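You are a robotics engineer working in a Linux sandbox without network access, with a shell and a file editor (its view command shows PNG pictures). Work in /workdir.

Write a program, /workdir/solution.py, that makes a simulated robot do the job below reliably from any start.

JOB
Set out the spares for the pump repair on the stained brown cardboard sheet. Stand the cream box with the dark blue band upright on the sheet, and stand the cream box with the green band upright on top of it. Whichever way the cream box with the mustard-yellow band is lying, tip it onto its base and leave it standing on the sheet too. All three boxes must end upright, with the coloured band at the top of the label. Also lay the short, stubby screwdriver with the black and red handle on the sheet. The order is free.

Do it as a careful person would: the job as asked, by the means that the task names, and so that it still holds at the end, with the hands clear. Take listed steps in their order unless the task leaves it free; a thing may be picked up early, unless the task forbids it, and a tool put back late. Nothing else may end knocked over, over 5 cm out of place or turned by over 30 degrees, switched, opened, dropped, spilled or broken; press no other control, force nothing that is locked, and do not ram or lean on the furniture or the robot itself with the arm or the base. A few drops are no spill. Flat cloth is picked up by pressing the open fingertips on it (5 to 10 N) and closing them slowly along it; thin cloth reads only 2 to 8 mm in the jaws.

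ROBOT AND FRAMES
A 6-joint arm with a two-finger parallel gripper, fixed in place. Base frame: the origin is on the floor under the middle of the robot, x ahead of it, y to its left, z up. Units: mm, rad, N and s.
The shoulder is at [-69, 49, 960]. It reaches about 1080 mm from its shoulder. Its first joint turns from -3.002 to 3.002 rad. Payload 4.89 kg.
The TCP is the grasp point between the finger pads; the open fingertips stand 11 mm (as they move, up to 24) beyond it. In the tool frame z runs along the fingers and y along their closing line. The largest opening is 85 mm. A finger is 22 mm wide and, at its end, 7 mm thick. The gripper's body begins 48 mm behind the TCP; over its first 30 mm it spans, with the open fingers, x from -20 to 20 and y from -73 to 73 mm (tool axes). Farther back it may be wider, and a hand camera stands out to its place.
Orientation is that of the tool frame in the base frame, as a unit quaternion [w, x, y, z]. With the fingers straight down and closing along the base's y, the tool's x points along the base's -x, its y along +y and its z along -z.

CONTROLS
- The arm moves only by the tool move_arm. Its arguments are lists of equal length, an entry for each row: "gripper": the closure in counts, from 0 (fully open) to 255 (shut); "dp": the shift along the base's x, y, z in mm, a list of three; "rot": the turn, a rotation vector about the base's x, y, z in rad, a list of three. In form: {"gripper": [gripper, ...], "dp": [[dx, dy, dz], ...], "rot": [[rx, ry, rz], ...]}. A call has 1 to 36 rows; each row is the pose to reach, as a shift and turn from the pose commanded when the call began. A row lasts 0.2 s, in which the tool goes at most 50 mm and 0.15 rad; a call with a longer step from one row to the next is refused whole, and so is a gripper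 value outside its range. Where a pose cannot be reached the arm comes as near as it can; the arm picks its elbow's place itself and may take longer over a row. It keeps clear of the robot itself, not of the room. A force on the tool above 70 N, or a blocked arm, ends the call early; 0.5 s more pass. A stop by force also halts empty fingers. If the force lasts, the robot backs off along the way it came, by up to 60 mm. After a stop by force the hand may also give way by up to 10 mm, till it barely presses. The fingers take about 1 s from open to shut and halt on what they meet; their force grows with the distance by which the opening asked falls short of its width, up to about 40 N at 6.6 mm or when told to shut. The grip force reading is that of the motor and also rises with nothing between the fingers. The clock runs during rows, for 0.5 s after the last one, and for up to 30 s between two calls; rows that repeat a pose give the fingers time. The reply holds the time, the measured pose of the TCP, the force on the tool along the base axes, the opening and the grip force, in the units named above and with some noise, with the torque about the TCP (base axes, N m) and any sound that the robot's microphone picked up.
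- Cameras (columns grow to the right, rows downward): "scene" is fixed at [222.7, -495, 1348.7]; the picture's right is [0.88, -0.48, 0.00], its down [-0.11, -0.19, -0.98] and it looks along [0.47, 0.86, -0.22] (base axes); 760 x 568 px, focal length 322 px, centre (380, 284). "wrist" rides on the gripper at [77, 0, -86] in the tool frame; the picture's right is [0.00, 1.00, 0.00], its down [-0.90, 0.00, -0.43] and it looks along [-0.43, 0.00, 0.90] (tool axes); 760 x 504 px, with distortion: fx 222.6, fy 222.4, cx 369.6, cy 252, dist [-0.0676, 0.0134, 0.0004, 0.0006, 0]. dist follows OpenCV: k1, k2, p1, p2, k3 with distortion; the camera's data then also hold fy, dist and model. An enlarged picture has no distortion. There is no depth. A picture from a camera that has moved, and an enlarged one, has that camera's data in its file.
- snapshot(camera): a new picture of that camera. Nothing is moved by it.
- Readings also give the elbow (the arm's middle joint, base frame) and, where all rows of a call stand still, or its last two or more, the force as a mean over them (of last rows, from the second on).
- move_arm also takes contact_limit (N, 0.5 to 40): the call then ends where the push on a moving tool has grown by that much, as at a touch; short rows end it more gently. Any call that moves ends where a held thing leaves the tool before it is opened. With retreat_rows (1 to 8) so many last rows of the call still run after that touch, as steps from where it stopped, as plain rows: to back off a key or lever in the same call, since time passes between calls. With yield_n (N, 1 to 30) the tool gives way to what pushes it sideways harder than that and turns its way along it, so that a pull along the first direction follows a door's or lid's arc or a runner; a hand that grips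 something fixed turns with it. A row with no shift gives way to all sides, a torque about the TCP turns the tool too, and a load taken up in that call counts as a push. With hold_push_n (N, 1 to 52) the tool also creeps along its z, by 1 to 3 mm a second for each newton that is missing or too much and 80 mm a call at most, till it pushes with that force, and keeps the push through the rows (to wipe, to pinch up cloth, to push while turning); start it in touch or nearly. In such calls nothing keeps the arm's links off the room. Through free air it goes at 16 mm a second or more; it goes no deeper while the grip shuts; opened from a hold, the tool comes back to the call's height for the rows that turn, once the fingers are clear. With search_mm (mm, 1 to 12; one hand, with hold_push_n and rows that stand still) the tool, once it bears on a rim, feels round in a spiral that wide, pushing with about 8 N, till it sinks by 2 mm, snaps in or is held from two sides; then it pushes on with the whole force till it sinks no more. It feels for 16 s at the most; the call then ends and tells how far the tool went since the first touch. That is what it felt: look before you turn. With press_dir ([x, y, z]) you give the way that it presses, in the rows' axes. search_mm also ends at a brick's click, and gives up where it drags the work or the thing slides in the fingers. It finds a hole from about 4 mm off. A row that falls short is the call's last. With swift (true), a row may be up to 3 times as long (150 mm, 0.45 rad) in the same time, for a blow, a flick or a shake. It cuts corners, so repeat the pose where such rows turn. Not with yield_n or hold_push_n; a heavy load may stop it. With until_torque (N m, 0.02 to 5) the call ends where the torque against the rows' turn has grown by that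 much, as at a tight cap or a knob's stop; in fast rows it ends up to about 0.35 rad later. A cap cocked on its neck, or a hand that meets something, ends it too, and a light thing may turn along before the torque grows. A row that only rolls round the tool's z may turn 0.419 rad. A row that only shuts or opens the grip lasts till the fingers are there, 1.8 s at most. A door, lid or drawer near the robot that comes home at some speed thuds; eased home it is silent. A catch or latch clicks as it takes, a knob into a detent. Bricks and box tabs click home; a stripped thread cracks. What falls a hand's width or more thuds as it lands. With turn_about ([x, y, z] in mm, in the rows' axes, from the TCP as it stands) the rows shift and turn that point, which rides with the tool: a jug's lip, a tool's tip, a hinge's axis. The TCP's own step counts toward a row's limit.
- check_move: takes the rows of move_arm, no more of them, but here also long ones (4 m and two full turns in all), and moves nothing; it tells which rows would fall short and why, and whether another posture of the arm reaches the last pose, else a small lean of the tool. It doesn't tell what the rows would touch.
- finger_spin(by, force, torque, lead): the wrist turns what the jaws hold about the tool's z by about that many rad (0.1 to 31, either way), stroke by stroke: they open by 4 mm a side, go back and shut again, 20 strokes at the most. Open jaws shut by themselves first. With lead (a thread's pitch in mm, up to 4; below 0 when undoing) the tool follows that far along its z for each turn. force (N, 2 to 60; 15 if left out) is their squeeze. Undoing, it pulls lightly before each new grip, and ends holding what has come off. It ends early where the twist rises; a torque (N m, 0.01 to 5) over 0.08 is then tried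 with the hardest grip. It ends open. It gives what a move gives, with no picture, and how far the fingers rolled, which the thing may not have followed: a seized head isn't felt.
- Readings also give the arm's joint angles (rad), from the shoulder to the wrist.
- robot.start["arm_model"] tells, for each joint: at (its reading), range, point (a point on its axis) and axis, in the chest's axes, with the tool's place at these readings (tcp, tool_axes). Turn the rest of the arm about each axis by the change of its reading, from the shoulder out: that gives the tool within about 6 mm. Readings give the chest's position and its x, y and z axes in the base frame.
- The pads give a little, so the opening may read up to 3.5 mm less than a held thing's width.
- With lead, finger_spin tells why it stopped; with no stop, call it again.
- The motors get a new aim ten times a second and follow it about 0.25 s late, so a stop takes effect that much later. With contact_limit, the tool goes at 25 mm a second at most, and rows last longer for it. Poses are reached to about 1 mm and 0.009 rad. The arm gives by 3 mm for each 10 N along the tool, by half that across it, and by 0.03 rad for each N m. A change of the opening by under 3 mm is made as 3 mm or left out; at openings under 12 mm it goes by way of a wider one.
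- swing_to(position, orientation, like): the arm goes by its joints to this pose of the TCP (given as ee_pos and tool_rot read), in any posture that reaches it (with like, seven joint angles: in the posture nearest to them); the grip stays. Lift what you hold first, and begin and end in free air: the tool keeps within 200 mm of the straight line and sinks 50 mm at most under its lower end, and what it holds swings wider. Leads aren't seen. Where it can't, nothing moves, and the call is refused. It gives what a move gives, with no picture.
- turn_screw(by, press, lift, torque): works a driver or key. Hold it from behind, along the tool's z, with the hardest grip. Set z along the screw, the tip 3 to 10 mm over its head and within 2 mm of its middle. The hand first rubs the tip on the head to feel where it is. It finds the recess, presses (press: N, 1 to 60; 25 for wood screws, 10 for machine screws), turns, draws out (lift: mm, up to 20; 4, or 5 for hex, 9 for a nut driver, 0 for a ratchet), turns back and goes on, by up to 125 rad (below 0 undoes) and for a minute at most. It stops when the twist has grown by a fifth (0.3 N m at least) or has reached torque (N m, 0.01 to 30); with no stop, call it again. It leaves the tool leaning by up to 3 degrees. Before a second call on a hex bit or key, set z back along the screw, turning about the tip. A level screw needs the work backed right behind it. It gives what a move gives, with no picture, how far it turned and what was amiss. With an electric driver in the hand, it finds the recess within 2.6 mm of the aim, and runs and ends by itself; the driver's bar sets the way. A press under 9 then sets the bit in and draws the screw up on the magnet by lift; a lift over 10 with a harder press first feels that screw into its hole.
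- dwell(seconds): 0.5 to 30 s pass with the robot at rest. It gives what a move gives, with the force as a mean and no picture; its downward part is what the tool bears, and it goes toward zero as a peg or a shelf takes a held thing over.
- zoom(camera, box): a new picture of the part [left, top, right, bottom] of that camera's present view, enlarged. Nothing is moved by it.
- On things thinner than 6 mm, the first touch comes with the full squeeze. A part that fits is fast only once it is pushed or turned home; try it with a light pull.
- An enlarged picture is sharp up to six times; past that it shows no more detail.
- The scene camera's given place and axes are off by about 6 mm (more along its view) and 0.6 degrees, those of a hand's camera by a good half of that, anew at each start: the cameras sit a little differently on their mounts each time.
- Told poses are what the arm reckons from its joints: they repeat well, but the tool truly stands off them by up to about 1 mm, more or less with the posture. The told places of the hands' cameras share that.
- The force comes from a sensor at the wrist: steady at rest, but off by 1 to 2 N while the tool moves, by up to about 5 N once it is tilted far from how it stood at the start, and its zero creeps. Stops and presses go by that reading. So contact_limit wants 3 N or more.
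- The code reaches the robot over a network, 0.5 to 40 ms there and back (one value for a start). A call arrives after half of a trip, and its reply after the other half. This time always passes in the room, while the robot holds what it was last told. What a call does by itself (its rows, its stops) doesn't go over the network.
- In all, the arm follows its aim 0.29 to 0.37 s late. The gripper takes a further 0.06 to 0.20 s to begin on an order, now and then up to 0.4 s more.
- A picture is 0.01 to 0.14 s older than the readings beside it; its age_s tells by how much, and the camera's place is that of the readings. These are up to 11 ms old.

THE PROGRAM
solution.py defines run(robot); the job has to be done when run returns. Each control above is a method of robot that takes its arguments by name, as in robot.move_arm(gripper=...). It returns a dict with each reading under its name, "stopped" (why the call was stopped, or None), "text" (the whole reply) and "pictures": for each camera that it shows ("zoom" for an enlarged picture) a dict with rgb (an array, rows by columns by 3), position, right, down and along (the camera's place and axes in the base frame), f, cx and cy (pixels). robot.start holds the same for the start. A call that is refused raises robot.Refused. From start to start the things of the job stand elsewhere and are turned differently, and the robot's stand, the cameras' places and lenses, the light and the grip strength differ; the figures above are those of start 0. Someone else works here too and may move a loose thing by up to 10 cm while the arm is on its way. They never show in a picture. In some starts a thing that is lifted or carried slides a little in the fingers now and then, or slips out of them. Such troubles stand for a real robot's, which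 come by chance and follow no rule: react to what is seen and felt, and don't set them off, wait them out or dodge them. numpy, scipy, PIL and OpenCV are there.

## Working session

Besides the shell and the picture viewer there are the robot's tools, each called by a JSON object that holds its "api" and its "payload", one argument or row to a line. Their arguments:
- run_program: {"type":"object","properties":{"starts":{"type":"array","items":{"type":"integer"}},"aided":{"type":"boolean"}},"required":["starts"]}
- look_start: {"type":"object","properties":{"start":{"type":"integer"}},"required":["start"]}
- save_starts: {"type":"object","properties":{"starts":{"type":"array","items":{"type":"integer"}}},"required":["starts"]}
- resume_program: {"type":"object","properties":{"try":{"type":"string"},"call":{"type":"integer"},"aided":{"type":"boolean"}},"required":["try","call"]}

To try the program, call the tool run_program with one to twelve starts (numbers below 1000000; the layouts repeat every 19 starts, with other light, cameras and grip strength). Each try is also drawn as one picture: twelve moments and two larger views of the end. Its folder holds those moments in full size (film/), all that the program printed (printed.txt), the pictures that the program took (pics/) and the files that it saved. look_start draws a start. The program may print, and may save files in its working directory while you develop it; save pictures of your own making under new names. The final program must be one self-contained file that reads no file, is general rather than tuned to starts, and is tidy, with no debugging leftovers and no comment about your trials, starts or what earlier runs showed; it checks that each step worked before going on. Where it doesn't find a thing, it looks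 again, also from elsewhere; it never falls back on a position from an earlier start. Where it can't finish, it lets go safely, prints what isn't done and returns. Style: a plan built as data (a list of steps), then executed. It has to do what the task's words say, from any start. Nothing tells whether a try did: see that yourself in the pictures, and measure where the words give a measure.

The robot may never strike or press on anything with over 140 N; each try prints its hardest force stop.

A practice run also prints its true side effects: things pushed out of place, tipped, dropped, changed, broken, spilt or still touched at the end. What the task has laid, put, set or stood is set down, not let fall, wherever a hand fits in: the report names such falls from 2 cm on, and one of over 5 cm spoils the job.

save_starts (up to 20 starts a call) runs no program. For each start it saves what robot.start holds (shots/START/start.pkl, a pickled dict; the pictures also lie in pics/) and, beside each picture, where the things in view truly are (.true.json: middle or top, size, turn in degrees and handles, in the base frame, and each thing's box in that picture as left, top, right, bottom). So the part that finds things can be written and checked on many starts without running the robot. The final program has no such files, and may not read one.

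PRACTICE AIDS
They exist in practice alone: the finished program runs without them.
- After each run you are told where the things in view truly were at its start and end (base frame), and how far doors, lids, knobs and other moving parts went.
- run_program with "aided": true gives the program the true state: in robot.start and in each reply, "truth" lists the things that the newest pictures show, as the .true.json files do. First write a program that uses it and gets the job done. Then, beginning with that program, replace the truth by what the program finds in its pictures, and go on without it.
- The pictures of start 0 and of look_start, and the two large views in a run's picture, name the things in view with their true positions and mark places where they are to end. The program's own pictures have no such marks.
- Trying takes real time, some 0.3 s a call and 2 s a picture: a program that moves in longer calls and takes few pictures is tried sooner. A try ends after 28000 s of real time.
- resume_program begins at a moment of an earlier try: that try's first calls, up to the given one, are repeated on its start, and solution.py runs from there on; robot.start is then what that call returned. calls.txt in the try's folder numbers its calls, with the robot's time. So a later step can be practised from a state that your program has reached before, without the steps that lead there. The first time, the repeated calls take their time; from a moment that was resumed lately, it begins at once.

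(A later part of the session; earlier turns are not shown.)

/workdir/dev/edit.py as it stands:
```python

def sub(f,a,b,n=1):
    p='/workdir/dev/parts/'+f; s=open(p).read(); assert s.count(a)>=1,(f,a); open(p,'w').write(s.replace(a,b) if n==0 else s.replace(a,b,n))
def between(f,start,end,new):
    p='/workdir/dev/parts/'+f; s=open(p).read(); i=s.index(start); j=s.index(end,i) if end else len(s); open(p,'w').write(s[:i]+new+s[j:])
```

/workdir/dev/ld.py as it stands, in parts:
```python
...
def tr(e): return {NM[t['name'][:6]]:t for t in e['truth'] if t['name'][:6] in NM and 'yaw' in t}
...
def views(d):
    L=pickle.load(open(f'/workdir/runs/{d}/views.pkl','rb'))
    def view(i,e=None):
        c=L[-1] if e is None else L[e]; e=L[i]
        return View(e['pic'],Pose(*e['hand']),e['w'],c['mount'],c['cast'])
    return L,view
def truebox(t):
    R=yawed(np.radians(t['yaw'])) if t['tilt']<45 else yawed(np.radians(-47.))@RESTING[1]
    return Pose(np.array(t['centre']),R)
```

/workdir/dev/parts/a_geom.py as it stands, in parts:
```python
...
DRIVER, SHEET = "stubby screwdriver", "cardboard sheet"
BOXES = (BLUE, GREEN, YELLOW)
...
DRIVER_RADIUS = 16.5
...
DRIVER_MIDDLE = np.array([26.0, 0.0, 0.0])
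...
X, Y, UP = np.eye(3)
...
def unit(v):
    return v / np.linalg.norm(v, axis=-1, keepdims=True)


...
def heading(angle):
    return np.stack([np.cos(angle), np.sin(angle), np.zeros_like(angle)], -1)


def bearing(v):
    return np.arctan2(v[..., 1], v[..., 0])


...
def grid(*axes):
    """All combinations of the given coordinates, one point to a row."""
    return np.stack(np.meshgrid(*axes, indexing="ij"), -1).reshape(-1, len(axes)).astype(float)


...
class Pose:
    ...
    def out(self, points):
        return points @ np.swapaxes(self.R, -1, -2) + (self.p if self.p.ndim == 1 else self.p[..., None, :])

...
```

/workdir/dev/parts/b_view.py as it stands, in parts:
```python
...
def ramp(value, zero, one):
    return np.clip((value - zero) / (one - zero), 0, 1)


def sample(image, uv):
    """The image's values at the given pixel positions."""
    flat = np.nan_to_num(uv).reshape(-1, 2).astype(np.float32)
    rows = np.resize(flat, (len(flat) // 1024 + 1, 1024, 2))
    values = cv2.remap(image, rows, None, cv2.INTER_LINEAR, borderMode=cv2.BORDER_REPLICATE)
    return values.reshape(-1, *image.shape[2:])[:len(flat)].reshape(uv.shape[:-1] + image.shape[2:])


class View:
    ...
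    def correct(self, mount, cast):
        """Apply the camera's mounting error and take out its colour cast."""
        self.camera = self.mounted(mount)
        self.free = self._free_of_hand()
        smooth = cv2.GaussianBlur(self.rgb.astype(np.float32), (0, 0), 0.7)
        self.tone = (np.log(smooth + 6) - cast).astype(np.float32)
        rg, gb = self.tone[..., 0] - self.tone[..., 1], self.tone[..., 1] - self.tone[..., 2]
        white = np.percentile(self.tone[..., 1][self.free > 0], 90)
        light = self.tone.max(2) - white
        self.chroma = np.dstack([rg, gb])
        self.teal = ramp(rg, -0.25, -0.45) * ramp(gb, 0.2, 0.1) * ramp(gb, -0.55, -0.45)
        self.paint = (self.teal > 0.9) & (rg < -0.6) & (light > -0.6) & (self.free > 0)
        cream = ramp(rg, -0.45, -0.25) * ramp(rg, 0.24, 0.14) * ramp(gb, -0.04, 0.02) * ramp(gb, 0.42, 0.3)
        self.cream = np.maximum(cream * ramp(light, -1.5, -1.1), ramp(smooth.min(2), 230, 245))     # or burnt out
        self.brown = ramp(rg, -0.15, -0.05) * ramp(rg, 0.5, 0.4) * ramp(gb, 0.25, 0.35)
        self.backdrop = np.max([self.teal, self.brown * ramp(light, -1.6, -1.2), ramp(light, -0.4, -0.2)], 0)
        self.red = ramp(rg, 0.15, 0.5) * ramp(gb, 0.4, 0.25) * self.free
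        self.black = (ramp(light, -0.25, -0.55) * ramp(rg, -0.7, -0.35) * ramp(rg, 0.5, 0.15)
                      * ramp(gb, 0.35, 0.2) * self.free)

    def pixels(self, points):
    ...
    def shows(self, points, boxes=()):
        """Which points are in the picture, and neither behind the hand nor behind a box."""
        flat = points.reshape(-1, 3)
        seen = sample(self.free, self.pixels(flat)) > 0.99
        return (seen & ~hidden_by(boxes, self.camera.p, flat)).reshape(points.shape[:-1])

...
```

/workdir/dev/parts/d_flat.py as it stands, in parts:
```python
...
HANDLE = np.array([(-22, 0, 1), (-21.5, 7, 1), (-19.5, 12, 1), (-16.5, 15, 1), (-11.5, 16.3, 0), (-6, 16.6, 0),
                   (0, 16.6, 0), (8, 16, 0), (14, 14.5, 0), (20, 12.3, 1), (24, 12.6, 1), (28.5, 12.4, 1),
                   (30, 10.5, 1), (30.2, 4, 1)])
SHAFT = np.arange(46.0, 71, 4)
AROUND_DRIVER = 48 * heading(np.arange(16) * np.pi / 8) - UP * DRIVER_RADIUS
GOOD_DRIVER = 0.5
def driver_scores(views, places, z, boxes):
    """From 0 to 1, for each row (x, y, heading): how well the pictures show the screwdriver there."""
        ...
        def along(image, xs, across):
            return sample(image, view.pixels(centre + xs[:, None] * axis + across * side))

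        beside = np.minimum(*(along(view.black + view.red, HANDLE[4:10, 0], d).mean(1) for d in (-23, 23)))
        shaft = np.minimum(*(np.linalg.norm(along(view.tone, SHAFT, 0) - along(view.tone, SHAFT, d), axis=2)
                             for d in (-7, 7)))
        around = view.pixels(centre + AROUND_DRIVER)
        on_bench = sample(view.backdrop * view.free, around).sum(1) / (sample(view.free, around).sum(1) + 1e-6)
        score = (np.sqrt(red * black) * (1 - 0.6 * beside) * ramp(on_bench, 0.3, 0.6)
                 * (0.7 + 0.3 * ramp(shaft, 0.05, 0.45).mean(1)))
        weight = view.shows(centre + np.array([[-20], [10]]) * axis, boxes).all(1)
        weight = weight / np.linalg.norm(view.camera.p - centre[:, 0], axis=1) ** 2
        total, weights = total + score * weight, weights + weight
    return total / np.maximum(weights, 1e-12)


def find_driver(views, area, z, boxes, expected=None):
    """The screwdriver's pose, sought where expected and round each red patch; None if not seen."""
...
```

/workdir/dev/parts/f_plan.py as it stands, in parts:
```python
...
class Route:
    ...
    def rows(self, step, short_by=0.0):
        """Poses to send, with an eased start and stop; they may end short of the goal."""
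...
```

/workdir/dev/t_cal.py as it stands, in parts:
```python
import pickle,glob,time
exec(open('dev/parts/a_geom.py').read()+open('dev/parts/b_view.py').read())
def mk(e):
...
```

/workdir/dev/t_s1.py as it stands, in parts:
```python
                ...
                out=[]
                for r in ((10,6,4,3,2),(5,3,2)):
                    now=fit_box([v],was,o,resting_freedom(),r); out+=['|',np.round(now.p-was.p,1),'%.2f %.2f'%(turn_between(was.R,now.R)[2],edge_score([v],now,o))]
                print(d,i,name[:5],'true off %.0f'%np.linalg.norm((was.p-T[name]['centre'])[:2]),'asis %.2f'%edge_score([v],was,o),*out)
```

View /tmp/m.png

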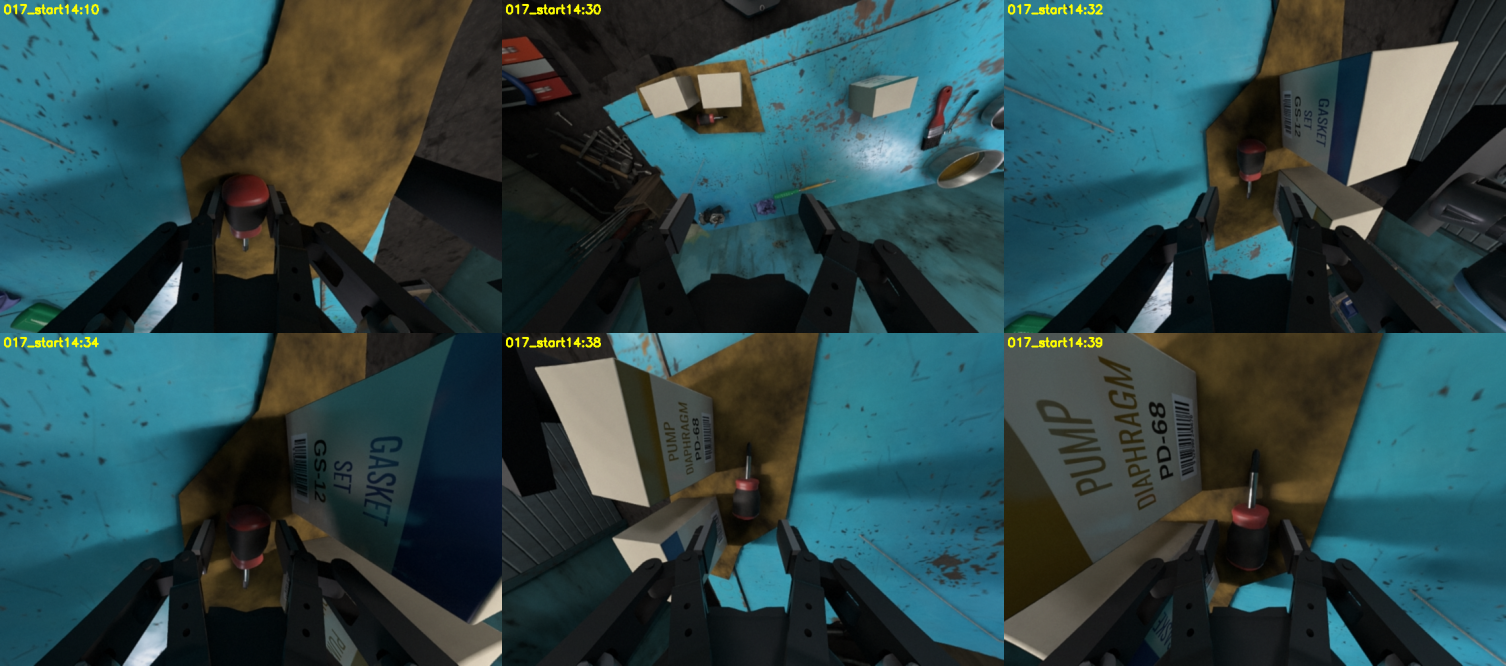

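```bash
cd /workdir; cat > dev/t_d5.py <<'E'
exec(open('/workdir/dev/ld.py').read())
import re,os
def refine(V,place,z,B):
    for step in (3,2,2,1,1,0.5):
        places = place + grid(*[[0, -step, step]] * 3) * [1, 1, 0.04]
        s = driver_scores(V, places, z, B); place = places[np.argmax(s)]
    return place,s.max()
def shaftstats(V,place,z,B):
    c=np.r_[place[:2],z]; ax=heading(place[2]); out=[];W=[]
    for v in V:
        side=unit(np.cross(ax,v.camera.p-c))
        al=lambda im,xs,d: sample(im,v.pixels(c+xs[:,None]*ax+d*side))
        if not v.shows(c+np.array([[-20],[10]])*ax,B).all(): continue
        xs=SHAFT
        sh=np.minimum(*(np.linalg.norm(al(v.tone,xs,0)-al(v.tone,xs,d),axis=1) for d in (-7,7)))
        ch=np.minimum(*(np.linalg.norm(al(v.chroma,xs,0)-al(v.chroma,xs,d),axis=1) for d in (-7,7)))
        vis=v.shows(c+xs[:,None]*ax,B)
        out.append((ramp(sh,.05,.45).mean(),np.median(ch),vis.mean())); W.append(np.linalg.norm(v.camera.p-c)**-2)
    return np.average(out,0,W).round(2) if out else None
for d in sys.argv[1:]:
    L,view=views(d); z0=L[-1]['bench']-760; last=None
    for l in open(f'/workdir/runs/{d}/dev.txt'):
        m=re.search(r'= find_boxes \[(.*?)\]',l)
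        if m and 'V?' not in l: last=[int(x) for x in re.findall(r'V(\d+)',m.group(1))]
        m=re.search(r'look V(\d+)',l)
        if m: last=[int(m.group(1))]
        if '= find_driver' not in l: continue
        T={}
        for e in L[:last[-1]+1]: T.update(tr(e))
        V=[view(i) for i in last]; t=T[DRIVER]; B=[truebox(T[n]) for n in BOXES if T[n]['tilt']<45]
        a=np.radians(t['yaw']); p=np.array(t['centre'][:2])-26*heading(a)[:2]; z=t['centre'][2]+z0
        pt,st=refine(V,np.r_[p,a],z,B); pf,sf=refine(V,np.r_[p+7*heading(a)[:2],a+np.pi],z,B)
        print(d,last,'true %.2f flip %.2f'%(st,sf),shaftstats(V,pt,z,B),shaftstats(V,pf,z,B),'!!!' if sf>st-0.08 else '')
E
python dev/t_d5.py 017_start14 017_start6 017_start9 017_start10 017_start13 017_start15 010_start2 010_start4 010_start5 010_start8
```

```text
017_start14 [0, 1, 2, 3, 4] true 0.70 flip 0.54 [0.68 0.05 1.  ] [0.1  0.07 0.98] 
017_start14 [5] true 0.90 flip 0.65 [0.84 0.03 1.  ] [0.23 0.03 1.  ] 
017_start14 [11, 12, 13] true 0.88 flip 0.68 [0.95 0.32 1.  ] [0.37 0.11 1.  ] 
017_start14 [20, 21, 22] true 0.75 flip 0.68 [0.87 0.28 1.  ] [0.58 0.05 0.88] !!!
017_start14 [29, 30, 31] true 0.67 flip 0.69 [0.96 0.25 1.  ] [0.76 0.05 0.83] !!!
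017_start14 [32] true 0.79 flip 0.80 [0.82 0.6  1.  ] [0.75 0.07 1.  ] !!!
017_start14 [33] true 0.88 flip 0.84 [0.83 0.65 1.  ] [0.84 0.08 1.  ] !!!
017_start14 [35, 36, 37] true 0.69 flip 0.73 [0.99 0.23 1.  ] [0.86 0.05 0.84] !!!
017_start14 [38] true 0.76 flip 0.78 [1.   0.47 1.  ] [0.83 0.07 1.  ] !!!
017_start14 [43, 44, 45] true 0.82 flip 0.43 [0.9  0.31 1.  ] [0.15 0.01 0.67] 
017_start14 [52, 53, 54] true 0.85 flip 0.66 [0.98 0.4  1.  ] [0.64 0.05 1.  ] 
017_start6 [8] true 0.00 flip 0.00 None None !!!
017_start6 [9] true 0.90 flip 0.63 [1.   0.56 1.  ] [0.28 0.08 1.  ] 
017_start6 [10] true 0.89 flip 0.62 [1.   0.81 1.  ] [0.26 0.09 1.  ] 
017_start6 [12, 13, 14] true 0.76 flip 0.65 [0.82 0.18 1.  ] [0.82 0.2  0.34] 
017_start6 [15] true 0.80 flip 0.68 [0.88 0.13 1.  ] [0.93 0.17 1.  ] 
017_start6 [21, 22, 23] true 0.85 flip 0.70 [0.92 0.25 1.  ] [0.47 0.07 1.  ] 
017_start6 [30, 31, 32] true 0.84 flip 0.83 [0.94 0.32 1.  ] [0.95 0.08 1.  ] !!!
017_start6 [39, 40, 41] true 0.79 flip 0.79 [0.93 0.26 1.  ] [0.91 0.06 1.  ] !!!
017_start6 [42] true 0.83 flip 0.80 [1.   0.65 1.  ] [0.9  0.03 1.  ] !!!
017_start6 [43] true 0.89 flip 0.79 [1.   0.42 1.  ] [0.95 0.04 1.  ] 
017_start6 [48, 49, 50] true 0.81 flip 0.80 [0.96 0.34 1.  ] [0.94 0.11 1.  ] !!!
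017_start6 [57, 58, 59] true 0.83 flip 0.78 [0.98 0.32 1.  ] [0.97 0.15 1.  ] !!!
017_start9 [0, 1, 2, 3, 4] true 0.58 flip 0.50 [0.59 0.05 1.  ] [0.19 0.04 1.  ] !!!
017_start9 [5] true 0.89 flip 0.72 [0.86 0.07 1.  ] [0.55 0.22 1.  ] 
017_start9 [11, 12, 13] true 0.88 flip 0.67 [0.93 0.25 1.  ] [0.42 0.08 1.  ] 
017_start9 [20, 21, 22] true 0.91 flip 0.77 [0.98 0.25 1.  ] [0.75 0.06 0.78] 
017_start9 [25, 26, 27] true 0.88 flip 0.77 [0.95 0.28 1.  ] [0.72 0.05 1.  ] 
017_start9 [34, 35, 36] true 0.94 flip 0.79 [1.   0.49 1.  ] [0.65 0.08 1.  ] 
017_start9 [38, 39, 40] true 0.94 flip 0.80 [1.  0.5 1. ] [0.66 0.04 1.  ] 
017_start9 [47, 48, 49] true 0.84 flip 0.62 [0.99 0.11 1.  ] [0.13 0.   0.  ] 
017_start10 [0, 1, 2, 3, 4] true 0.58 flip 0.44 [0.68 0.26 1.  ] [0.03 0.04 1.  ] 
017_start10 [5] true 0.88 flip 0.57 [1.   0.37 1.  ] [0.1  0.07 1.  ] 
017_start10 [11, 12, 13] true 0.83 flip 0.67 [0.87 0.26 1.  ] [0.32 0.11 1.  ] 
017_start10 [20, 21, 22] true 0.79 flip 0.70 [0.76 0.1  1.  ] [0.48 0.17 1.  ] 
017_start10 [24, 25, 26] true 0.81 flip 0.75 [0.83 0.14 1.  ] [0.66 0.06 0.93] !!!
017_start10 [32, 33, 34] true 0.93 flip 0.78 [0.97 0.35 1.  ] [0.52 0.04 1.  ] 
017_start10 [41, 42, 43] true 0.86 flip 0.67 [0.95 0.28 1.  ] [0.37 0.01 0.43] 
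017_start13 [0, 1, 2, 3, 4] true 0.74 flip 0.51 [0.84 0.22 1.  ] [0.15 0.03 1.  ] 
017_start13 [5] true 0.90 flip 0.73 [1.   0.49 1.  ] [0.73 0.11 1.  ] 
017_start13 [11, 12, 13] true 0.88 flip 0.67 [0.94 0.25 1.  ] [0.4 0.1 1. ] 
017_start13 [20, 21, 22] true 0.88 flip 0.77 [0.93 0.23 1.  ] [0.78 0.12 0.71] 
017_start13 [25, 26, 27] true 0.87 flip 0.74 [0.94 0.28 1.  ] [0.74 0.09 0.71] 
017_start13 [33, 34, 35] true 0.86 flip 0.80 [0.92 0.29 1.  ] [0.91 0.06 0.67] !!!
017_start13 [38, 39, 40] true 0.86 flip 0.80 [0.93 0.28 1.  ] [0.9  0.07 0.67] !!!
017_start13 [47, 48, 49] true 0.84 flip 0.79 [1.   0.16 1.  ] [1.   0.09 0.  ] !!!
017_start15 [0, 1, 2, 3, 4] true 0.69 flip 0.49 [0.87 0.17 1.  ] [0.04 0.02 1.  ] 
017_start15 [5] true 0.91 flip 0.60 [1.   0.71 1.  ] [0.18 0.02 1.  ] 
017_start15 [7, 8, 9] true 0.64 flip 0.46 [0.84 0.17 1.  ] [0.01 0.01 1.  ] 
017_start15 [10] true 0.82 flip 0.55 [0.85 0.28 1.  ] [0.07 0.01 1.  ] 
017_start15 [16, 17, 18] true 0.87 flip 0.69 [0.92 0.25 1.  ] [0.51 0.08 1.  ] 
017_start15 [25, 26, 27] true 0.85 flip 0.76 [0.9  0.23 1.  ] [0.83 0.15 0.86] 
017_start15 [31, 32, 33] true 0.88 flip 0.74 [0.93 0.24 1.  ] [0.73 0.17 1.  ] 
017_start15 [39, 40, 41] true 0.85 flip 0.83 [1.   0.37 1.  ] [0.87 0.08 1.  ] !!!
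017_start15 [48, 49, 50] true 0.86 flip 0.70 [1.  0.2 1. ] [0.75 0.09 0.57] 
010_start2 [1, 2, 3, 4, 5] true 0.66 flip 0.54 [0.53 0.13 1.  ] [0.11 0.03 1.  ] 
010_start2 [6] true 0.89 flip 0.68 [0.91 0.12 1.  ] [0.38 0.22 1.  ] 
010_start2 [7] true 0.80 flip 0.72 [0.7  0.26 0.14] [0.48 0.17 1.  ] !!!
010_start2 [8, 9, 10] true 0.65 flip 0.55 [0.47 0.09 1.  ] [0.17 0.08 1.  ] 
010_start2 [11] true 0.88 flip 0.68 [0.9  0.24 1.  ] [0.37 0.2  1.  ] 
010_start2 [12] true 0.79 flip 0.69 [0.66 0.2  0.14] [0.36 0.13 1.  ] 
010_start2 [17, 18, 19] true 0.82 flip 0.68 [0.85 0.27 1.  ] [0.43 0.11 1.  ] 
010_start2 [26, 27, 28] true 0.81 flip 0.75 [0.84 0.28 1.  ] [0.78 0.11 1.  ] !!!
010_start2 [35, 36, 37] true 0.83 flip 0.82 [0.93 0.33 1.  ] [0.91 0.12 1.  ] !!!
010_start2 [41, 42, 43] true 0.89 flip 0.81 [1.   0.36 1.  ] [0.79 0.07 1.  ] 
010_start2 [50, 51, 52] true 0.84 flip 0.64 [0.99 0.36 1.  ] [0.36 0.01 0.29] 
010_start4 [0, 1, 2, 3, 4] true 0.68 flip 0.50 [0.68 0.19 1.  ] [0.17 0.09 1.  ] 
010_start4 [5] true 0.87 flip 0.58 [1.   0.77 1.  ] [0.21 0.03 1.  ] 
010_start4 [6] true 0.88 flip 0.66 [1.   0.74 1.  ] [0.6  0.08 0.29] 
010_start4 [11, 12, 13] true 0.88 flip 0.68 [0.93 0.28 1.  ] [0.4  0.09 1.  ] 
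010_start4 [20, 21, 22] true 0.82 flip 0.73 [0.88 0.3  1.  ] [0.71 0.06 1.  ] 
010_start4 [29, 30, 31] true 0.88 flip 0.80 [1.   0.31 1.  ] [0.97 0.08 0.57] 
010_start4 [38, 39, 40] true 0.85 flip 0.66 [1.  0.3 1. ] [0.41 0.01 0.29] 
010_start5 [0, 1, 2, 3, 4] true 0.64 flip 0.51 [0.63 0.16 1.  ] [0.11 0.02 1.  ] 
010_start5 [5] true 0.00 flip 0.00 None None !!!
010_start5 [6] true 0.00 flip 0.00 None None !!!
010_start5 [7] true 0.00 flip 0.00 None None !!!
010_start5 [8] true 0.00 flip 0.00 None None !!!
010_start5 [9] true 0.00 flip 0.00 None None !!!
010_start5 [10, 11, 12] true 0.64 flip 0.48 [0.64 0.1  1.  ] [0.02 0.01 1.  ] 
010_start5 [13] true 0.89 flip 0.59 [0.86 0.11 1.  ] [0.01 0.02 1.  ] 
010_start5 [14] true 0.78 flip 0.58 [0.57 0.05 0.14] [0.   0.02 1.  ] 
010_start5 [18, 19, 20] true 0.87 flip 0.67 [0.91 0.26 1.  ] [0.31 0.1  1.  ] 
010_start5 [27, 28, 29] true 0.90 flip 0.77 [0.93 0.23 1.  ] [0.68 0.06 0.86] 
010_start5 [36, 37, 38] true 0.96 flip 0.80 [1.   0.41 1.  ] [0.63 0.08 1.  ] 
010_start5 [45, 46, 47] true 0.91 flip 0.70 [1.  0.3 1. ] [0.37 0.01 0.29] 
010_start8 [0, 1, 2, 3, 4] true 0.65 flip 0.43 [0.84 0.12 1.  ] [0.   0.01 1.  ] 
010_start8 [5] true 0.00 flip 0.00 None None !!!
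010_start8 [6] true 0.00 flip 0.00 None None !!!
010_start8 [7] true 0.00 flip 0.00 None None !!!
010_start8 [8] true 0.00 flip 0.00 None None !!!
010_start8 [9] true 0.00 flip 0.00 None None !!!
010_start8 [10, 11, 12] true 0.64 flip 0.43 [0.84 0.11 1.  ] [0.01 0.01 1.  ] 
010_start8 [10, 11, 12, 13, 14, 15, 16] true 0.68 flip 0.46 [0.86 0.14 1.  ] [0.01 0.01 1.  ] 
010_start8 [17] true 0.78 flip 0.57 [0.91 0.4  1.  ] [0.19 0.11 1.  ] 
010_start8 [18] true 0.59 flip 0.47 [0.75 0.44 0.  ] [0.32 0.03 1.  ] 
010_start8 [23, 24, 25] true 0.86 flip 0.68 [0.95 0.38 1.  ] [0.51 0.1  1.  ] 
010_start8 [32, 33, 34] true 0.77 flip 0.78 [0.88 0.24 1.  ] [0.81 0.21 0.81] !!!
010_start8 [41, 42, 43] true 0.77 flip 0.75 [0.79 0.02 1.  ] [0.93 0.1  1.  ] !!!
010_start8 [51, 52, 53] true 0.70 flip 0.51 [1.   0.03 0.14] [0.02 0.   0.  ] 
```

```bash
cd /workdir; python - <<'E'
exec(open('/workdir/dev/edit.py').read())
between('d_flat.py','        beside = np.minimum(','        around =','''        def shaft_stands_out(image, fully):
            middle, left, right = (along(image, SHAFT, across) for across in (0, -7, 7))
            contrast = np.minimum(np.linalg.norm(middle - left, axis=2), np.linalg.norm(middle - right, axis=2))
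            return ramp(contrast, 0.05, fully).mean(1)

        beside = np.minimum(*(along(view.black + view.red, HANDLE[4:10, 0], d).mean(1) for d in (-23, 23)))
''')
between('d_flat.py','        score = (np.sqrt(red * black)','        weight = view.shows','''        score = (np.sqrt(red * black) * (1 - 0.6 * beside) * ramp(on_bench, 0.3, 0.6)
                 * (0.65 + 0.2 * shaft_stands_out(view.tone, 0.45) + 0.2 * shaft_stands_out(view.chroma, 0.3)))
''')
E
python dev/t_d5.py 017_start14 017_start6 017_start9 017_start10 017_start13 017_start15 010_start2 010_start4 010_start5 010_start8 | grep -v None | grep '!!!\|true 0.[456]'
cat > dev/t_d6.py <<'E'
exec(open('/workdir/dev/ld.py').read())
import re,os
_ds=driver_scores; GOOD_DRIVER=0.05
for d in sys.argv[1:]:
    L,view=views(d); z0=L[-1]['bench']-760; n=0
    for l in open(f'/workdir/runs/{d}/dev.txt'):
        m=re.search(r'= find_boxes \[(.*?)\]',l)
        if not m or 'V?' in l: continue
        n+=1
        if n>3: break
        last=[int(x) for x in re.findall(r'V(\d+)',m.group(1))]
        T={}
        for e in L[:last[-1]+1]: T.update(tr(e))
        V=[view(i) for i in last]; t=T[DRIVER]; B=[truebox(T[n]) for n in BOXES]
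        def driver_scores(V,p,z,B): return _ds(V,p,z,B)*(np.linalg.norm(p[:,:2]-t['centre'][:2],axis=1)>90)
        c=np.array(T[SHEET]['centre'][:2]); area=(c-[900,750],c+[750,1050])
        D=find_driver(V,area,779+z0,B)
        print(d,last,D and (np.round(D.p[:2]-c),'%.2f'%_ds(V,np.array([[*D.p[:2],bearing(D.R[:,0])]]),779+z0,B)[0]),flush=True)
E
python dev/t_d6.py 017_start14 017_start6 017_start9 017_start10 017_start13 017_start15 010_start2 010_start4 010_start5 010_start8
```

```text
017_start14 [0, 1, 2, 3, 4] true 0.62 flip 0.52 [0.68 0.05 1.  ] [0.1  0.07 0.98] 
017_start14 [29, 30, 31] true 0.66 flip 0.64 [0.94 0.31 1.  ] [0.47 0.08 1.  ] !!!
017_start14 [35, 36, 37] true 0.67 flip 0.65 [0.93 0.28 1.  ] [0.81 0.11 1.  ] !!!
017_start6 [48, 49, 50] true 0.80 flip 0.76 [0.93 0.33 1.  ] [0.93 0.12 1.  ] !!!
017_start6 [57, 58, 59] true 0.82 flip 0.75 [0.98 0.32 1.  ] [0.85 0.2  1.  ] !!!
017_start9 [0, 1, 2, 3, 4] true 0.51 flip 0.47 [0.59 0.05 1.  ] [0.19 0.04 1.  ] !!!
017_start9 [5] true 0.81 flip 0.76 [0.62 0.22 1.  ] [0.55 0.23 1.  ] !!!
017_start10 [0, 1, 2, 3, 4] true 0.58 flip 0.41 [0.66 0.26 1.  ] [0.03 0.04 1.  ] 
017_start10 [20, 21, 22] true 0.76 flip 0.68 [0.66 0.2  1.  ] [0.41 0.16 1.  ] !!!
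017_start15 [0, 1, 2, 3, 4] true 0.66 flip 0.45 [0.85 0.19 1.  ] [0.03 0.02 1.  ] 
017_start15 [7, 8, 9] true 0.62 flip 0.43 [0.82 0.18 1.  ] [0.01 0.01 1.  ] 
017_start15 [39, 40, 41] true 0.83 flip 0.77 [1.   0.37 1.  ] [0.86 0.09 1.  ] !!!
010_start2 [1, 2, 3, 4, 5] true 0.63 flip 0.50 [0.49 0.12 1.  ] [0.14 0.06 1.  ] 
010_start2 [8, 9, 10] true 0.62 flip 0.52 [0.47 0.09 1.  ] [0.17 0.08 1.  ] 
010_start2 [35, 36, 37] true 0.82 flip 0.77 [0.93 0.33 1.  ] [0.93 0.14 1.  ] !!!
010_start4 [0, 1, 2, 3, 4] true 0.66 flip 0.48 [0.69 0.2  1.  ] [0.17 0.1  1.  ] 
010_start5 [0, 1, 2, 3, 4] true 0.62 flip 0.48 [0.63 0.16 1.  ] [0.11 0.02 1.  ] 
010_start5 [10, 11, 12] true 0.60 flip 0.45 [0.66 0.1  1.  ] [0.03 0.02 1.  ] 
010_start8 [0, 1, 2, 3, 4] true 0.60 flip 0.40 [0.82 0.14 1.  ] [0.   0.01 1.  ] 
010_start8 [10, 11, 12] true 0.58 flip 0.40 [0.84 0.11 1.  ] [0.01 0.01 1.  ] 
010_start8 [10, 11, 12, 13, 14, 15, 16] true 0.63 flip 0.43 [0.86 0.14 1.  ] [0.01 0.01 1.  ] 
010_start8 [18] true 0.60 flip 0.47 [0.75 0.44 0.  ] [0.28 0.1  1.  ] 
010_start8 [32, 33, 34] true 0.75 flip 0.75 [0.86 0.25 1.  ] [0.78 0.21 0.81] !!!
010_start8 [41, 42, 43] true 0.71 flip 0.68 [0.94 0.07 1.  ] [0.93 0.1  1.  ] !!!
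010_start8 [51, 52, 53] true 0.62 flip 0.48 [0.85 0.18 1.  ] [0.01 0.   0.  ] 
017_start14 [0, 1, 2, 3, 4] (array([-371.,  650.]), '0.43')
017_start14 [11, 12, 13] (array([-331.,  690.]), '0.45')
017_start14 [20, 21, 22] (array([-379.,  631.]), '0.47')
017_start6 [2, 3, 4, 5, 6] (array([-319.,  720.]), '0.53')
017_start6 [12, 13, 14] (array([-341.,  718.]), '0.47')
017_start6 [21, 22, 23] (array([-340.,  719.]), '0.47')
017_start9 [0, 1, 2, 3, 4] (array([-383.,  628.]), '0.32')
017_start9 [11, 12, 13] (array([-385.,  625.]), '0.39')
017_start9 [20, 21, 22] (array([-383.,  625.]), '0.39')
017_start10 [0, 1, 2, 3, 4] (array([-385.,  631.]), '0.25')
017_start10 [11, 12, 13] (array([-385.,  612.]), '0.25')
017_start10 [20, 21, 22] (array([-385.,  628.]), '0.25')
017_start13 [0, 1, 2, 3, 4] (array([-380.,  633.]), '0.40')
017_start13 [11, 12, 13] (array([-313.,  693.]), '0.27')
017_start13 [20, 21, 22] (array([-382.,  626.]), '0.45')
017_start15 [0, 1, 2, 3, 4] (array([-374.,  646.]), '0.46')
017_start15 [7, 8, 9] (array([-316.,  691.]), '0.26')
017_start15 [16, 17, 18] (array([-304.,  702.]), '0.28')
010_start2 [1, 2, 3, 4, 5] (array([-379.,  639.]), '0.36')
010_start2 [8, 9, 10] (array([-388.,  616.]), '0.38')
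010_start2 [17, 18, 19] (array([-385.,  620.]), '0.41')
010_start4 [0, 1, 2, 3, 4] (array([-383.,  635.]), '0.36')
010_start4 [11, 12, 13] (array([-388.,  622.]), '0.45')
010_start4 [20, 21, 22] (array([-385.,  625.]), '0.43')
010_start5 [0, 1, 2, 3, 4] (array([-385.,  631.]), '0.29')
010_start5 [10, 11, 12] (array([  95., -734.]), '0.12')
010_start5 [18, 19, 20] (array([-387.,  620.]), '0.33')
010_start8 [0, 1, 2, 3, 4] (array([-384.,  631.]), '0.37')
010_start8 [10, 11, 12] (array([  17., -756.]), '0.16')
010_start8 [10, 11, 12, 13, 14, 15, 16] (array([  17., -756.]), '0.12')
```

```bash
cd /workdir; cat > dev/t_d7.py <<'E'
exec(open('/workdir/dev/ld.py').read())
_ds=driver_scores; GOOD_DRIVER=0.05; rows=[]
for d,last,ghost in (('017_start6',[2,3,4,5,6],1),('017_start14',[20,21,22],1),('017_start15',[0,1,2,3,4],1),('017_start9',[0,1,2,3,4],0),('010_start5',[10,11,12],0)):
    L,view=views(d); z0=L[-1]['bench']-760
    T={}
    for e in L[:last[-1]+1]: T.update(tr(e))
    V=[view(i) for i in last]; t=T[DRIVER]; B=[truebox(T[n]) for n in BOXES]
    def driver_scores(V,p,z,B): return _ds(V,p,z,B)*((np.linalg.norm(p[:,:2]-t['centre'][:2],axis=1)>90)==ghost)
    c=np.array(T[SHEET]['centre'][:2]); area=(c-[900,750],c+[750,1050])
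    D=find_driver(V,area,779+z0,B); row=[]
    for v in V:
        u=v.pixels(D.out(DRIVER_MIDDLE*.5)); s=_ds([v],np.array([[*D.p[:2],bearing(D.R[:,0])]]),779+z0,B)[0]
        M=np.array([[4,0,130-4*u[0]],[0,4,100-4*u[1]]]); im=cv2.warpAffine(v.rgb,M,(260,200),flags=cv2.INTER_CUBIC)
        for x in (-22,-11,20,30,72): cv2.circle(im,tuple((M@[*v.pixels(D.out(X*x)),1]).astype(int).tolist()),2,(255,255,0),-1)
        cv2.putText(im,'%.2f d%.0f'%(s,np.linalg.norm(v.camera.p-D.p)),(5,20),0,.6,(255,255,0),2); row.append(im)
    rows.append(np.hstack(row+[row[0]*0]*(5-len(row))))
cv2.imwrite('/tmp/m.png',np.vstack(rows)[...,::-1])
E
python dev/t_d7.py
```

```text
(no output)
```

View /tmp/m.png

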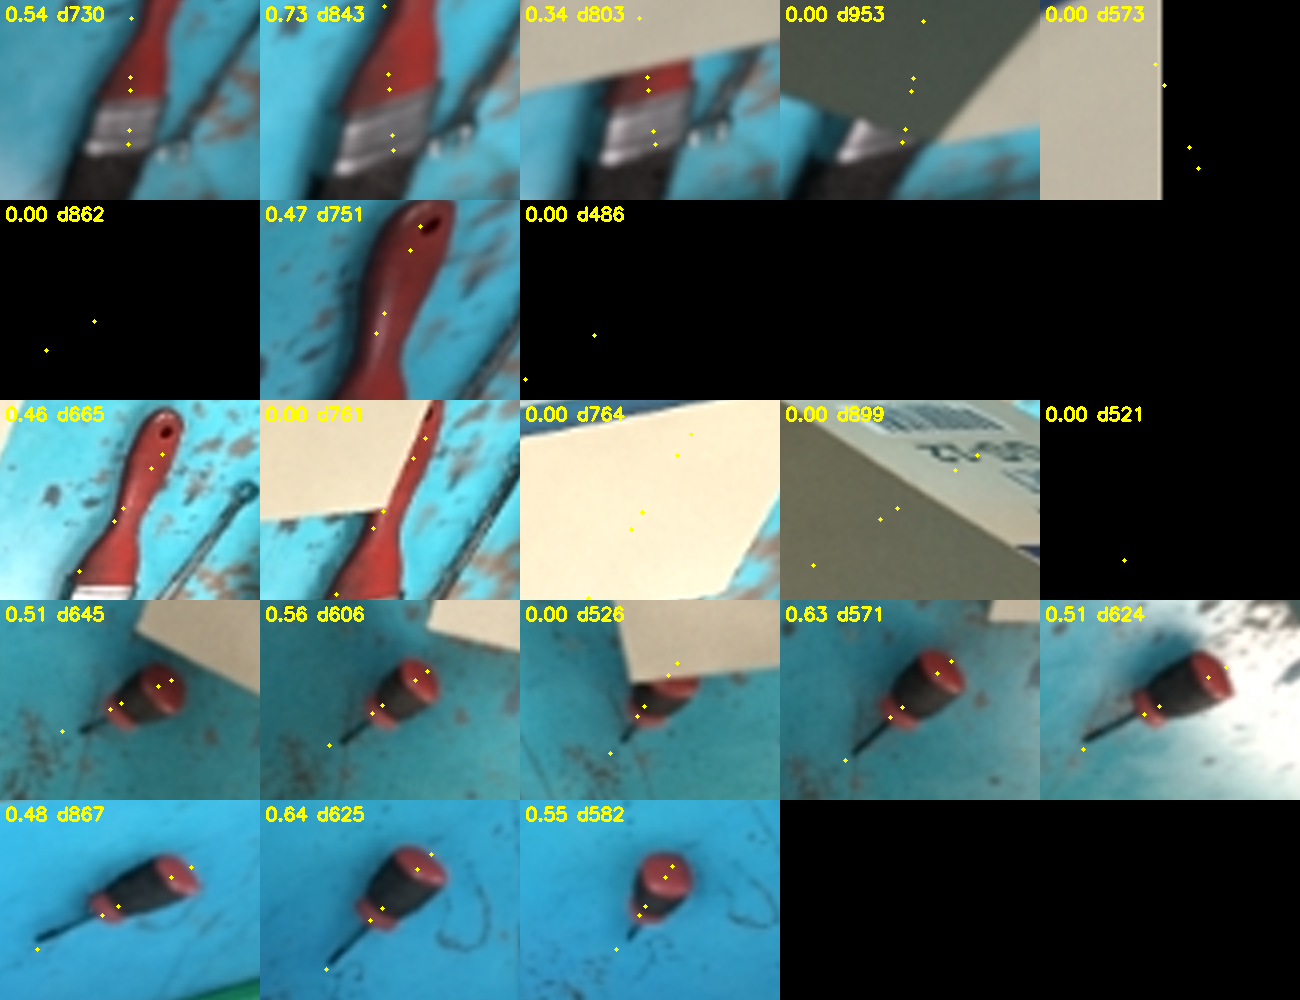

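```bash
cd /workdir; python - <<'E'
exec(open('/workdir/dev/edit.py').read())
sub('d_flat.py','AROUND_DRIVER = 48 * heading(np.arange(16) * np.pi / 8) - UP * DRIVER_RADIUS','AROUND_DRIVER = 52 * heading(np.arange(28) * np.pi / 14)')
between('d_flat.py','        score = (np.sqrt(red * black)','        weight = view.shows','''        goes_on = ramp(sample(view.red, around).max(1), 0.4, 0.8)
        score = (np.sqrt(red * black) * (1 - 0.6 * beside) * (1 - 0.6 * goes_on) * ramp(on_bench, 0.3, 0.6)
                 * (0.65 + 0.2 * shaft_stands_out(view.tone, 0.45) + 0.2 * shaft_stands_out(view.chroma, 0.3)))
''')
E
python dev/t_d5.py 017_start14 017_start6 017_start9 017_start10 017_start13 017_start15 010_start2 010_start4 010_start5 010_start8 | grep -v None | grep 'true 0.[0-6]' > /tmp/a.txt &
python dev/t_d6.py 017_start14 017_start6 017_start9 017_start10 017_start13 017_start15 010_start2 010_start4 010_start5 010_start8; wait; cat /tmp/a.txt
```

```text
017_start14 [0, 1, 2, 3, 4] (array([-352.,  673.]), '0.23')
017_start14 [11, 12, 13] (array([-317.,  697.]), '0.40')
017_start14 [20, 21, 22] (array([-379.,  631.]), '0.19')
017_start6 [2, 3, 4, 5, 6] (array([-319.,  720.]), '0.28')
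017_start6 [12, 13, 14] (array([-341.,  718.]), '0.47')
017_start6 [21, 22, 23] (array([-340.,  719.]), '0.47')
017_start9 [0, 1, 2, 3, 4] (array([-386.,  624.]), '0.26')
017_start9 [11, 12, 13] (array([-385.,  625.]), '0.39')
017_start9 [20, 21, 22] (array([-386.,  621.]), '0.31')
017_start10 [0, 1, 2, 3, 4] (array([-389.,  628.]), '0.22')
017_start10 [11, 12, 13] (array([-385.,  612.]), '0.25')
017_start10 [20, 21, 22] (array([-388.,  621.]), '0.19')
017_start13 [0, 1, 2, 3, 4] (array([-384.,  628.]), '0.23')
017_start13 [11, 12, 13] (array([-313.,  693.]), '0.27')
017_start13 [20, 21, 22] (array([-383.,  626.]), '0.39')
017_start15 [0, 1, 2, 3, 4] (array([-374.,  646.]), '0.19')
017_start15 [7, 8, 9] (array([-316.,  691.]), '0.26')
017_start15 [16, 17, 18] (array([-304.,  702.]), '0.28')
010_start2 [1, 2, 3, 4, 5] (array([-387.,  624.]), '0.24')
010_start2 [8, 9, 10] (array([-388.,  616.]), '0.38')
010_start2 [17, 18, 19] (array([-388.,  617.]), '0.41')
010_start4 [0, 1, 2, 3, 4] (array([-385.,  627.]), '0.25')
010_start4 [11, 12, 13] (array([-388.,  622.]), '0.45')
010_start4 [20, 21, 22] (array([-389.,  621.]), '0.40')
010_start5 [0, 1, 2, 3, 4] (array([-387.,  623.]), '0.26')
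010_start5 [10, 11, 12] None
010_start5 [18, 19, 20] (array([-387.,  620.]), '0.33')
010_start8 [0, 1, 2, 3, 4] (array([-389.,  624.]), '0.30')
010_start8 [10, 11, 12] (array([  20., -761.]), '0.07')
010_start8 [10, 11, 12, 13, 14, 15, 16] (array([  20., -761.]), '0.05')
017_start14 [0, 1, 2, 3, 4] true 0.62 flip 0.52 [0.68 0.05 1.  ] [0.1  0.07 0.98] 
017_start9 [0, 1, 2, 3, 4] true 0.51 flip 0.47 [0.59 0.05 1.  ] [0.19 0.04 1.  ] !!!
017_start10 [0, 1, 2, 3, 4] true 0.58 flip 0.41 [0.66 0.26 1.  ] [0.03 0.04 1.  ] 
017_start15 [0, 1, 2, 3, 4] true 0.66 flip 0.45 [0.85 0.19 1.  ] [0.03 0.02 1.  ] 
017_start15 [7, 8, 9] true 0.62 flip 0.43 [0.82 0.18 1.  ] [0.01 0.01 1.  ] 
010_start2 [1, 2, 3, 4, 5] true 0.63 flip 0.50 [0.49 0.12 1.  ] [0.14 0.06 1.  ] 
010_start2 [8, 9, 10] true 0.62 flip 0.52 [0.47 0.09 1.  ] [0.17 0.08 1.  ] 
010_start4 [0, 1, 2, 3, 4] true 0.66 flip 0.48 [0.69 0.2  1.  ] [0.17 0.1  1.  ] 
010_start5 [0, 1, 2, 3, 4] true 0.62 flip 0.48 [0.63 0.16 1.  ] [0.11 0.02 1.  ] 
010_start5 [10, 11, 12] true 0.60 flip 0.45 [0.66 0.1  1.  ] [0.03 0.02 1.  ] 
010_start8 [0, 1, 2, 3, 4] true 0.60 flip 0.40 [0.82 0.14 1.  ] [0.   0.01 1.  ] 
010_start8 [10, 11, 12] true 0.58 flip 0.40 [0.84 0.11 1.  ] [0.01 0.01 1.  ] 
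010_start8 [10, 11, 12, 13, 14, 15, 16] true 0.63 flip 0.43 [0.86 0.14 1.  ] [0.01 0.01 1.  ] 
010_start8 [18] true 0.60 flip 0.47 [0.75 0.44 0.  ] [0.28 0.1  1.  ] 
010_start8 [51, 52, 53] true 0.62 flip 0.48 [0.85 0.18 1.  ] [0.01 0.   0.  ] 
```

```bash
cd /workdir; python - <<'E'
exec(open('/workdir/dev/edit.py').read())
sub('d_flat.py','''        weight = view.shows(centre + np.array([[-20], [10]]) * axis, boxes).all(1)
        weight = weight /''','''        in_frame = ((around > 0) & (around < view.free.shape[::-1])).all((1, 2))
        weight = in_frame & view.shows(centre + np.array([[-20], [10]]) * axis, boxes).all(1)
        weight = weight /''')
sub('b_view.py','ramp(rg, 0.5, 0.15)','ramp(rg, 0.35, 0.1)')
E
python dev/t_d5.py 017_start14 017_start6 017_start9 017_start10 017_start13 017_start15 010_start2 010_start4 010_start5 010_start8 | grep -v None | grep 'true 0.[0-6]\|!!!' > /tmp/a.txt &
python dev/t_d6.py 017_start14 017_start6 017_start9 017_start10 017_start13 017_start15 010_start2 010_start4 010_start5 010_start8 | grep "'0.[3-9]"; wait; cat /tmp/a.txt
```

```text
017_start6 [12, 13, 14] (array([-341.,  718.]), '0.47')
017_start6 [21, 22, 23] (array([-340.,  719.]), '0.46')
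017_start9 [11, 12, 13] (array([-385.,  624.]), '0.35')
010_start2 [8, 9, 10] (array([-328.,  695.]), '0.32')
010_start2 [17, 18, 19] (array([-385.,  621.]), '0.40')
010_start4 [11, 12, 13] (array([-389.,  621.]), '0.43')
010_start4 [20, 21, 22] (array([-388.,  621.]), '0.39')
017_start14 [0, 1, 2, 3, 4] true 0.59 flip 0.49 [0.69 0.05 1.  ] [0.1  0.06 0.98] 
017_start6 [48, 49, 50] true 0.78 flip 0.73 [0.89 0.3  1.  ] [0.93 0.12 1.  ] !!!
017_start6 [57, 58, 59] true 0.78 flip 0.74 [0.98 0.32 1.  ] [0.87 0.19 1.  ] !!!
017_start9 [0, 1, 2, 3, 4] true 0.48 flip 0.44 [0.57 0.05 1.  ] [0.19 0.04 1.  ] !!!
017_start9 [5] true 0.78 flip 0.76 [0.64 0.28 1.  ] [0.55 0.23 1.  ] !!!
017_start10 [0, 1, 2, 3, 4] true 0.57 flip 0.39 [0.68 0.26 1.  ] [0.03 0.04 1.  ] 
017_start13 [47, 48, 49] true 0.78 flip 0.71 [1.  0.2 1. ] [0.92 0.2  0.  ] !!!
017_start15 [0, 1, 2, 3, 4] true 0.63 flip 0.44 [0.85 0.21 1.  ] [0.03 0.02 1.  ] 
017_start15 [7, 8, 9] true 0.60 flip 0.41 [0.82 0.22 1.  ] [0.   0.01 1.  ] 
010_start2 [1, 2, 3, 4, 5] true 0.60 flip 0.48 [0.48 0.12 1.  ] [0.14 0.06 1.  ] 
010_start2 [7] true 0.78 flip 0.70 [0.66 0.26 0.14] [0.5  0.26 1.  ] !!!
010_start2 [8, 9, 10] true 0.59 flip 0.49 [0.47 0.09 1.  ] [0.17 0.08 1.  ] 
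010_start2 [26, 27, 28] true 0.82 flip 0.74 [0.84 0.28 1.  ] [0.85 0.23 1.  ] !!!
010_start2 [35, 36, 37] true 0.86 flip 0.79 [1.   0.32 1.  ] [0.72 0.13 1.  ] !!!
010_start4 [0, 1, 2, 3, 4] true 0.65 flip 0.48 [0.66 0.19 1.  ] [0.17 0.1  1.  ] 
010_start5 [0, 1, 2, 3, 4] true 0.57 flip 0.44 [0.63 0.16 1.  ] [0.11 0.02 1.  ] 
010_start5 [10, 11, 12] true 0.56 flip 0.43 [0.64 0.1  1.  ] [0.03 0.02 1.  ] 
010_start8 [0, 1, 2, 3, 4] true 0.59 flip 0.40 [0.83 0.14 1.  ] [0.   0.01 1.  ] 
010_start8 [10, 11, 12] true 0.57 flip 0.40 [0.84 0.11 1.  ] [0.01 0.01 1.  ] 
010_start8 [10, 11, 12, 13, 14, 15, 16] true 0.62 flip 0.42 [0.86 0.14 1.  ] [0.01 0.01 1.  ] 
010_start8 [18] true 0.59 flip 0.43 [0.75 0.44 0.  ] [0.32 0.1  1.  ] 
010_start8 [41, 42, 43] true 0.71 flip 0.68 [0.77 0.22 1.  ] [0.93 0.1  1.  ] !!!
010_start8 [51, 52, 53] true 0.61 flip 0.46 [0.85 0.18 1.  ] [0.01 0.   0.  ] 
```

```bash
cd /workdir; sed -i "s/^for d,last,ghost in .*/for d,last,ghost in (('017_start6',[12,13,14],1),('010_start4',[11,12,13],1),('010_start2',[17,18,19],1),('017_start9',[11,12,13],1),('017_start9',[5],0)):/" dev/t_d7.py; python dev/t_d7.py
```

```text
(no output)
```

View /tmp/m.png

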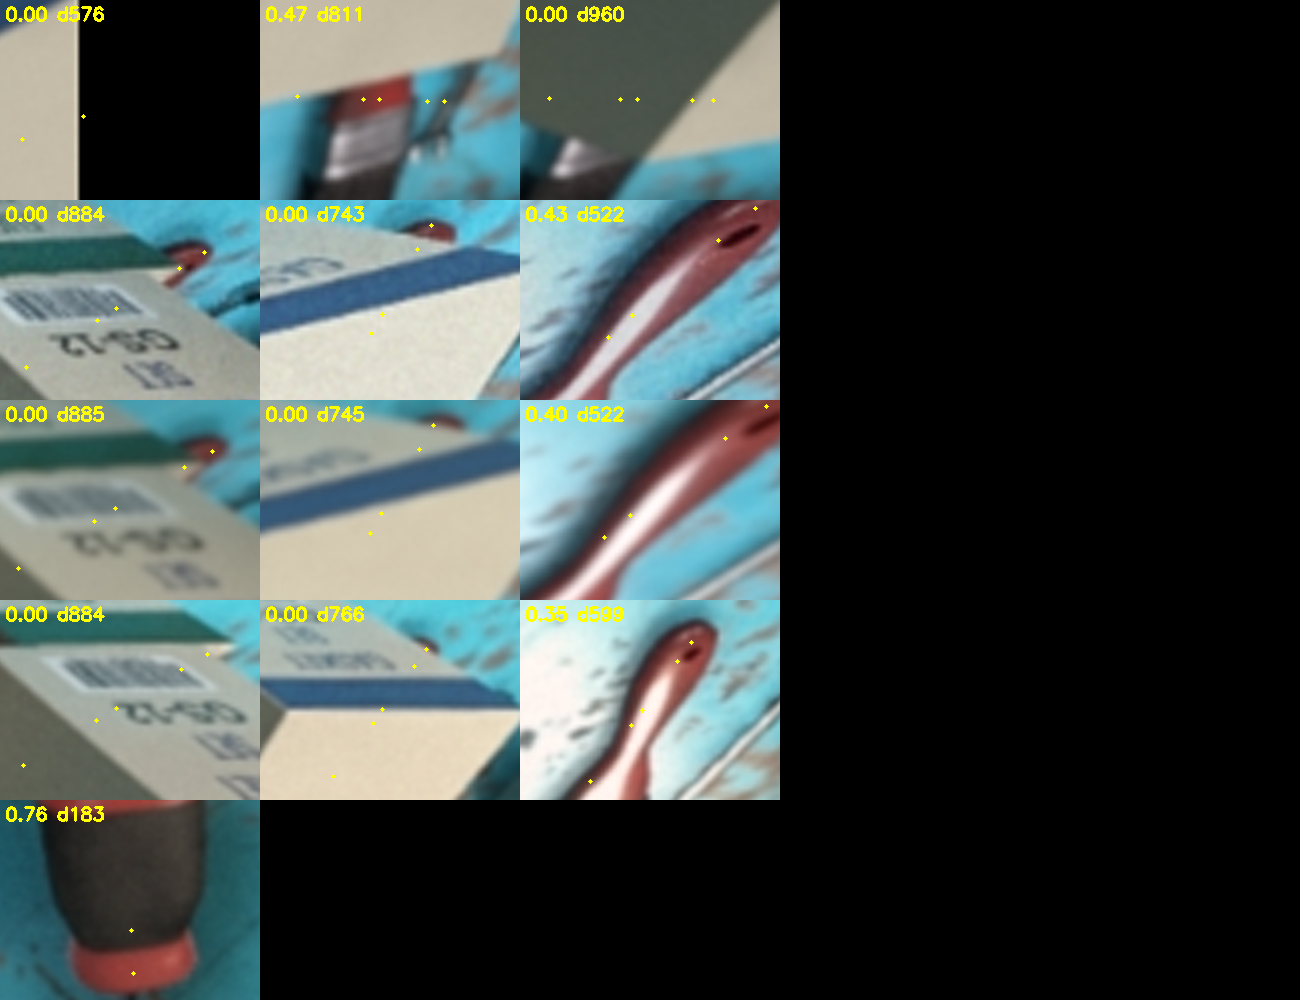

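```bash
cd /workdir; sed -i 's/for r in ((10,6,4,3,2),(5,3,2)):/for r in (0.5,3):/; s/now=fit_box(\[v\],was,o,resting_freedom(),r)/now=fit_box([v],was,o,resting_freedom(r),(6,4,3,2))/' dev/t_s1.py; python dev/t_s1.py 017_start9 017_start15 | grep -v stubb
```

```text
017_start9 15 blue- true off 1 asis 0.76 | [ 0.4  0.  -0. ] 0.01 0.87 | [ 0.3  0.  -1.9] 0.00 1.00
017_start9 24 yello true off 1 asis 0.75 | [-1.2  0.   0. ] 0.00 0.57 | [-0.3  0.4 -2.1] 0.00 1.00
017_start9 29 yello true off 1 asis 0.58 | [-0.9  2.4 -0. ] -0.01 0.84 | [-1.3  2.2 -0.5] 0.00 0.89
017_start9 42 green true off 1 asis 0.87 | [ 1.5  0.8 -0. ] -0.00 0.79 | [-0.2  0.6 -1.7] -0.00 0.99
017_start15 20 blue- true off 3 asis 0.97 | [ 0.2  0.2 -0. ] 0.01 0.97 | [ 0.3  0.1 -0.4] 0.01 0.99
017_start15 29 yello true off 1 asis 0.83 | [-0.5 -0.2 -0. ] 0.02 0.89 | [-0.7 -0.3 -1.6] -0.00 1.00
017_start15 35 yello true off 2 asis 0.89 | [ 0.5  1.  -0. ] -0.01 0.74 | [ 0.1  0.4 -1.5] -0.00 1.00
017_start15 43 green true off 1 asis 0.94 | [-0.3 -0.9 -0. ] 0.00 0.81 | [ 0.1  0.3 -1.4] 0.00 1.00
```

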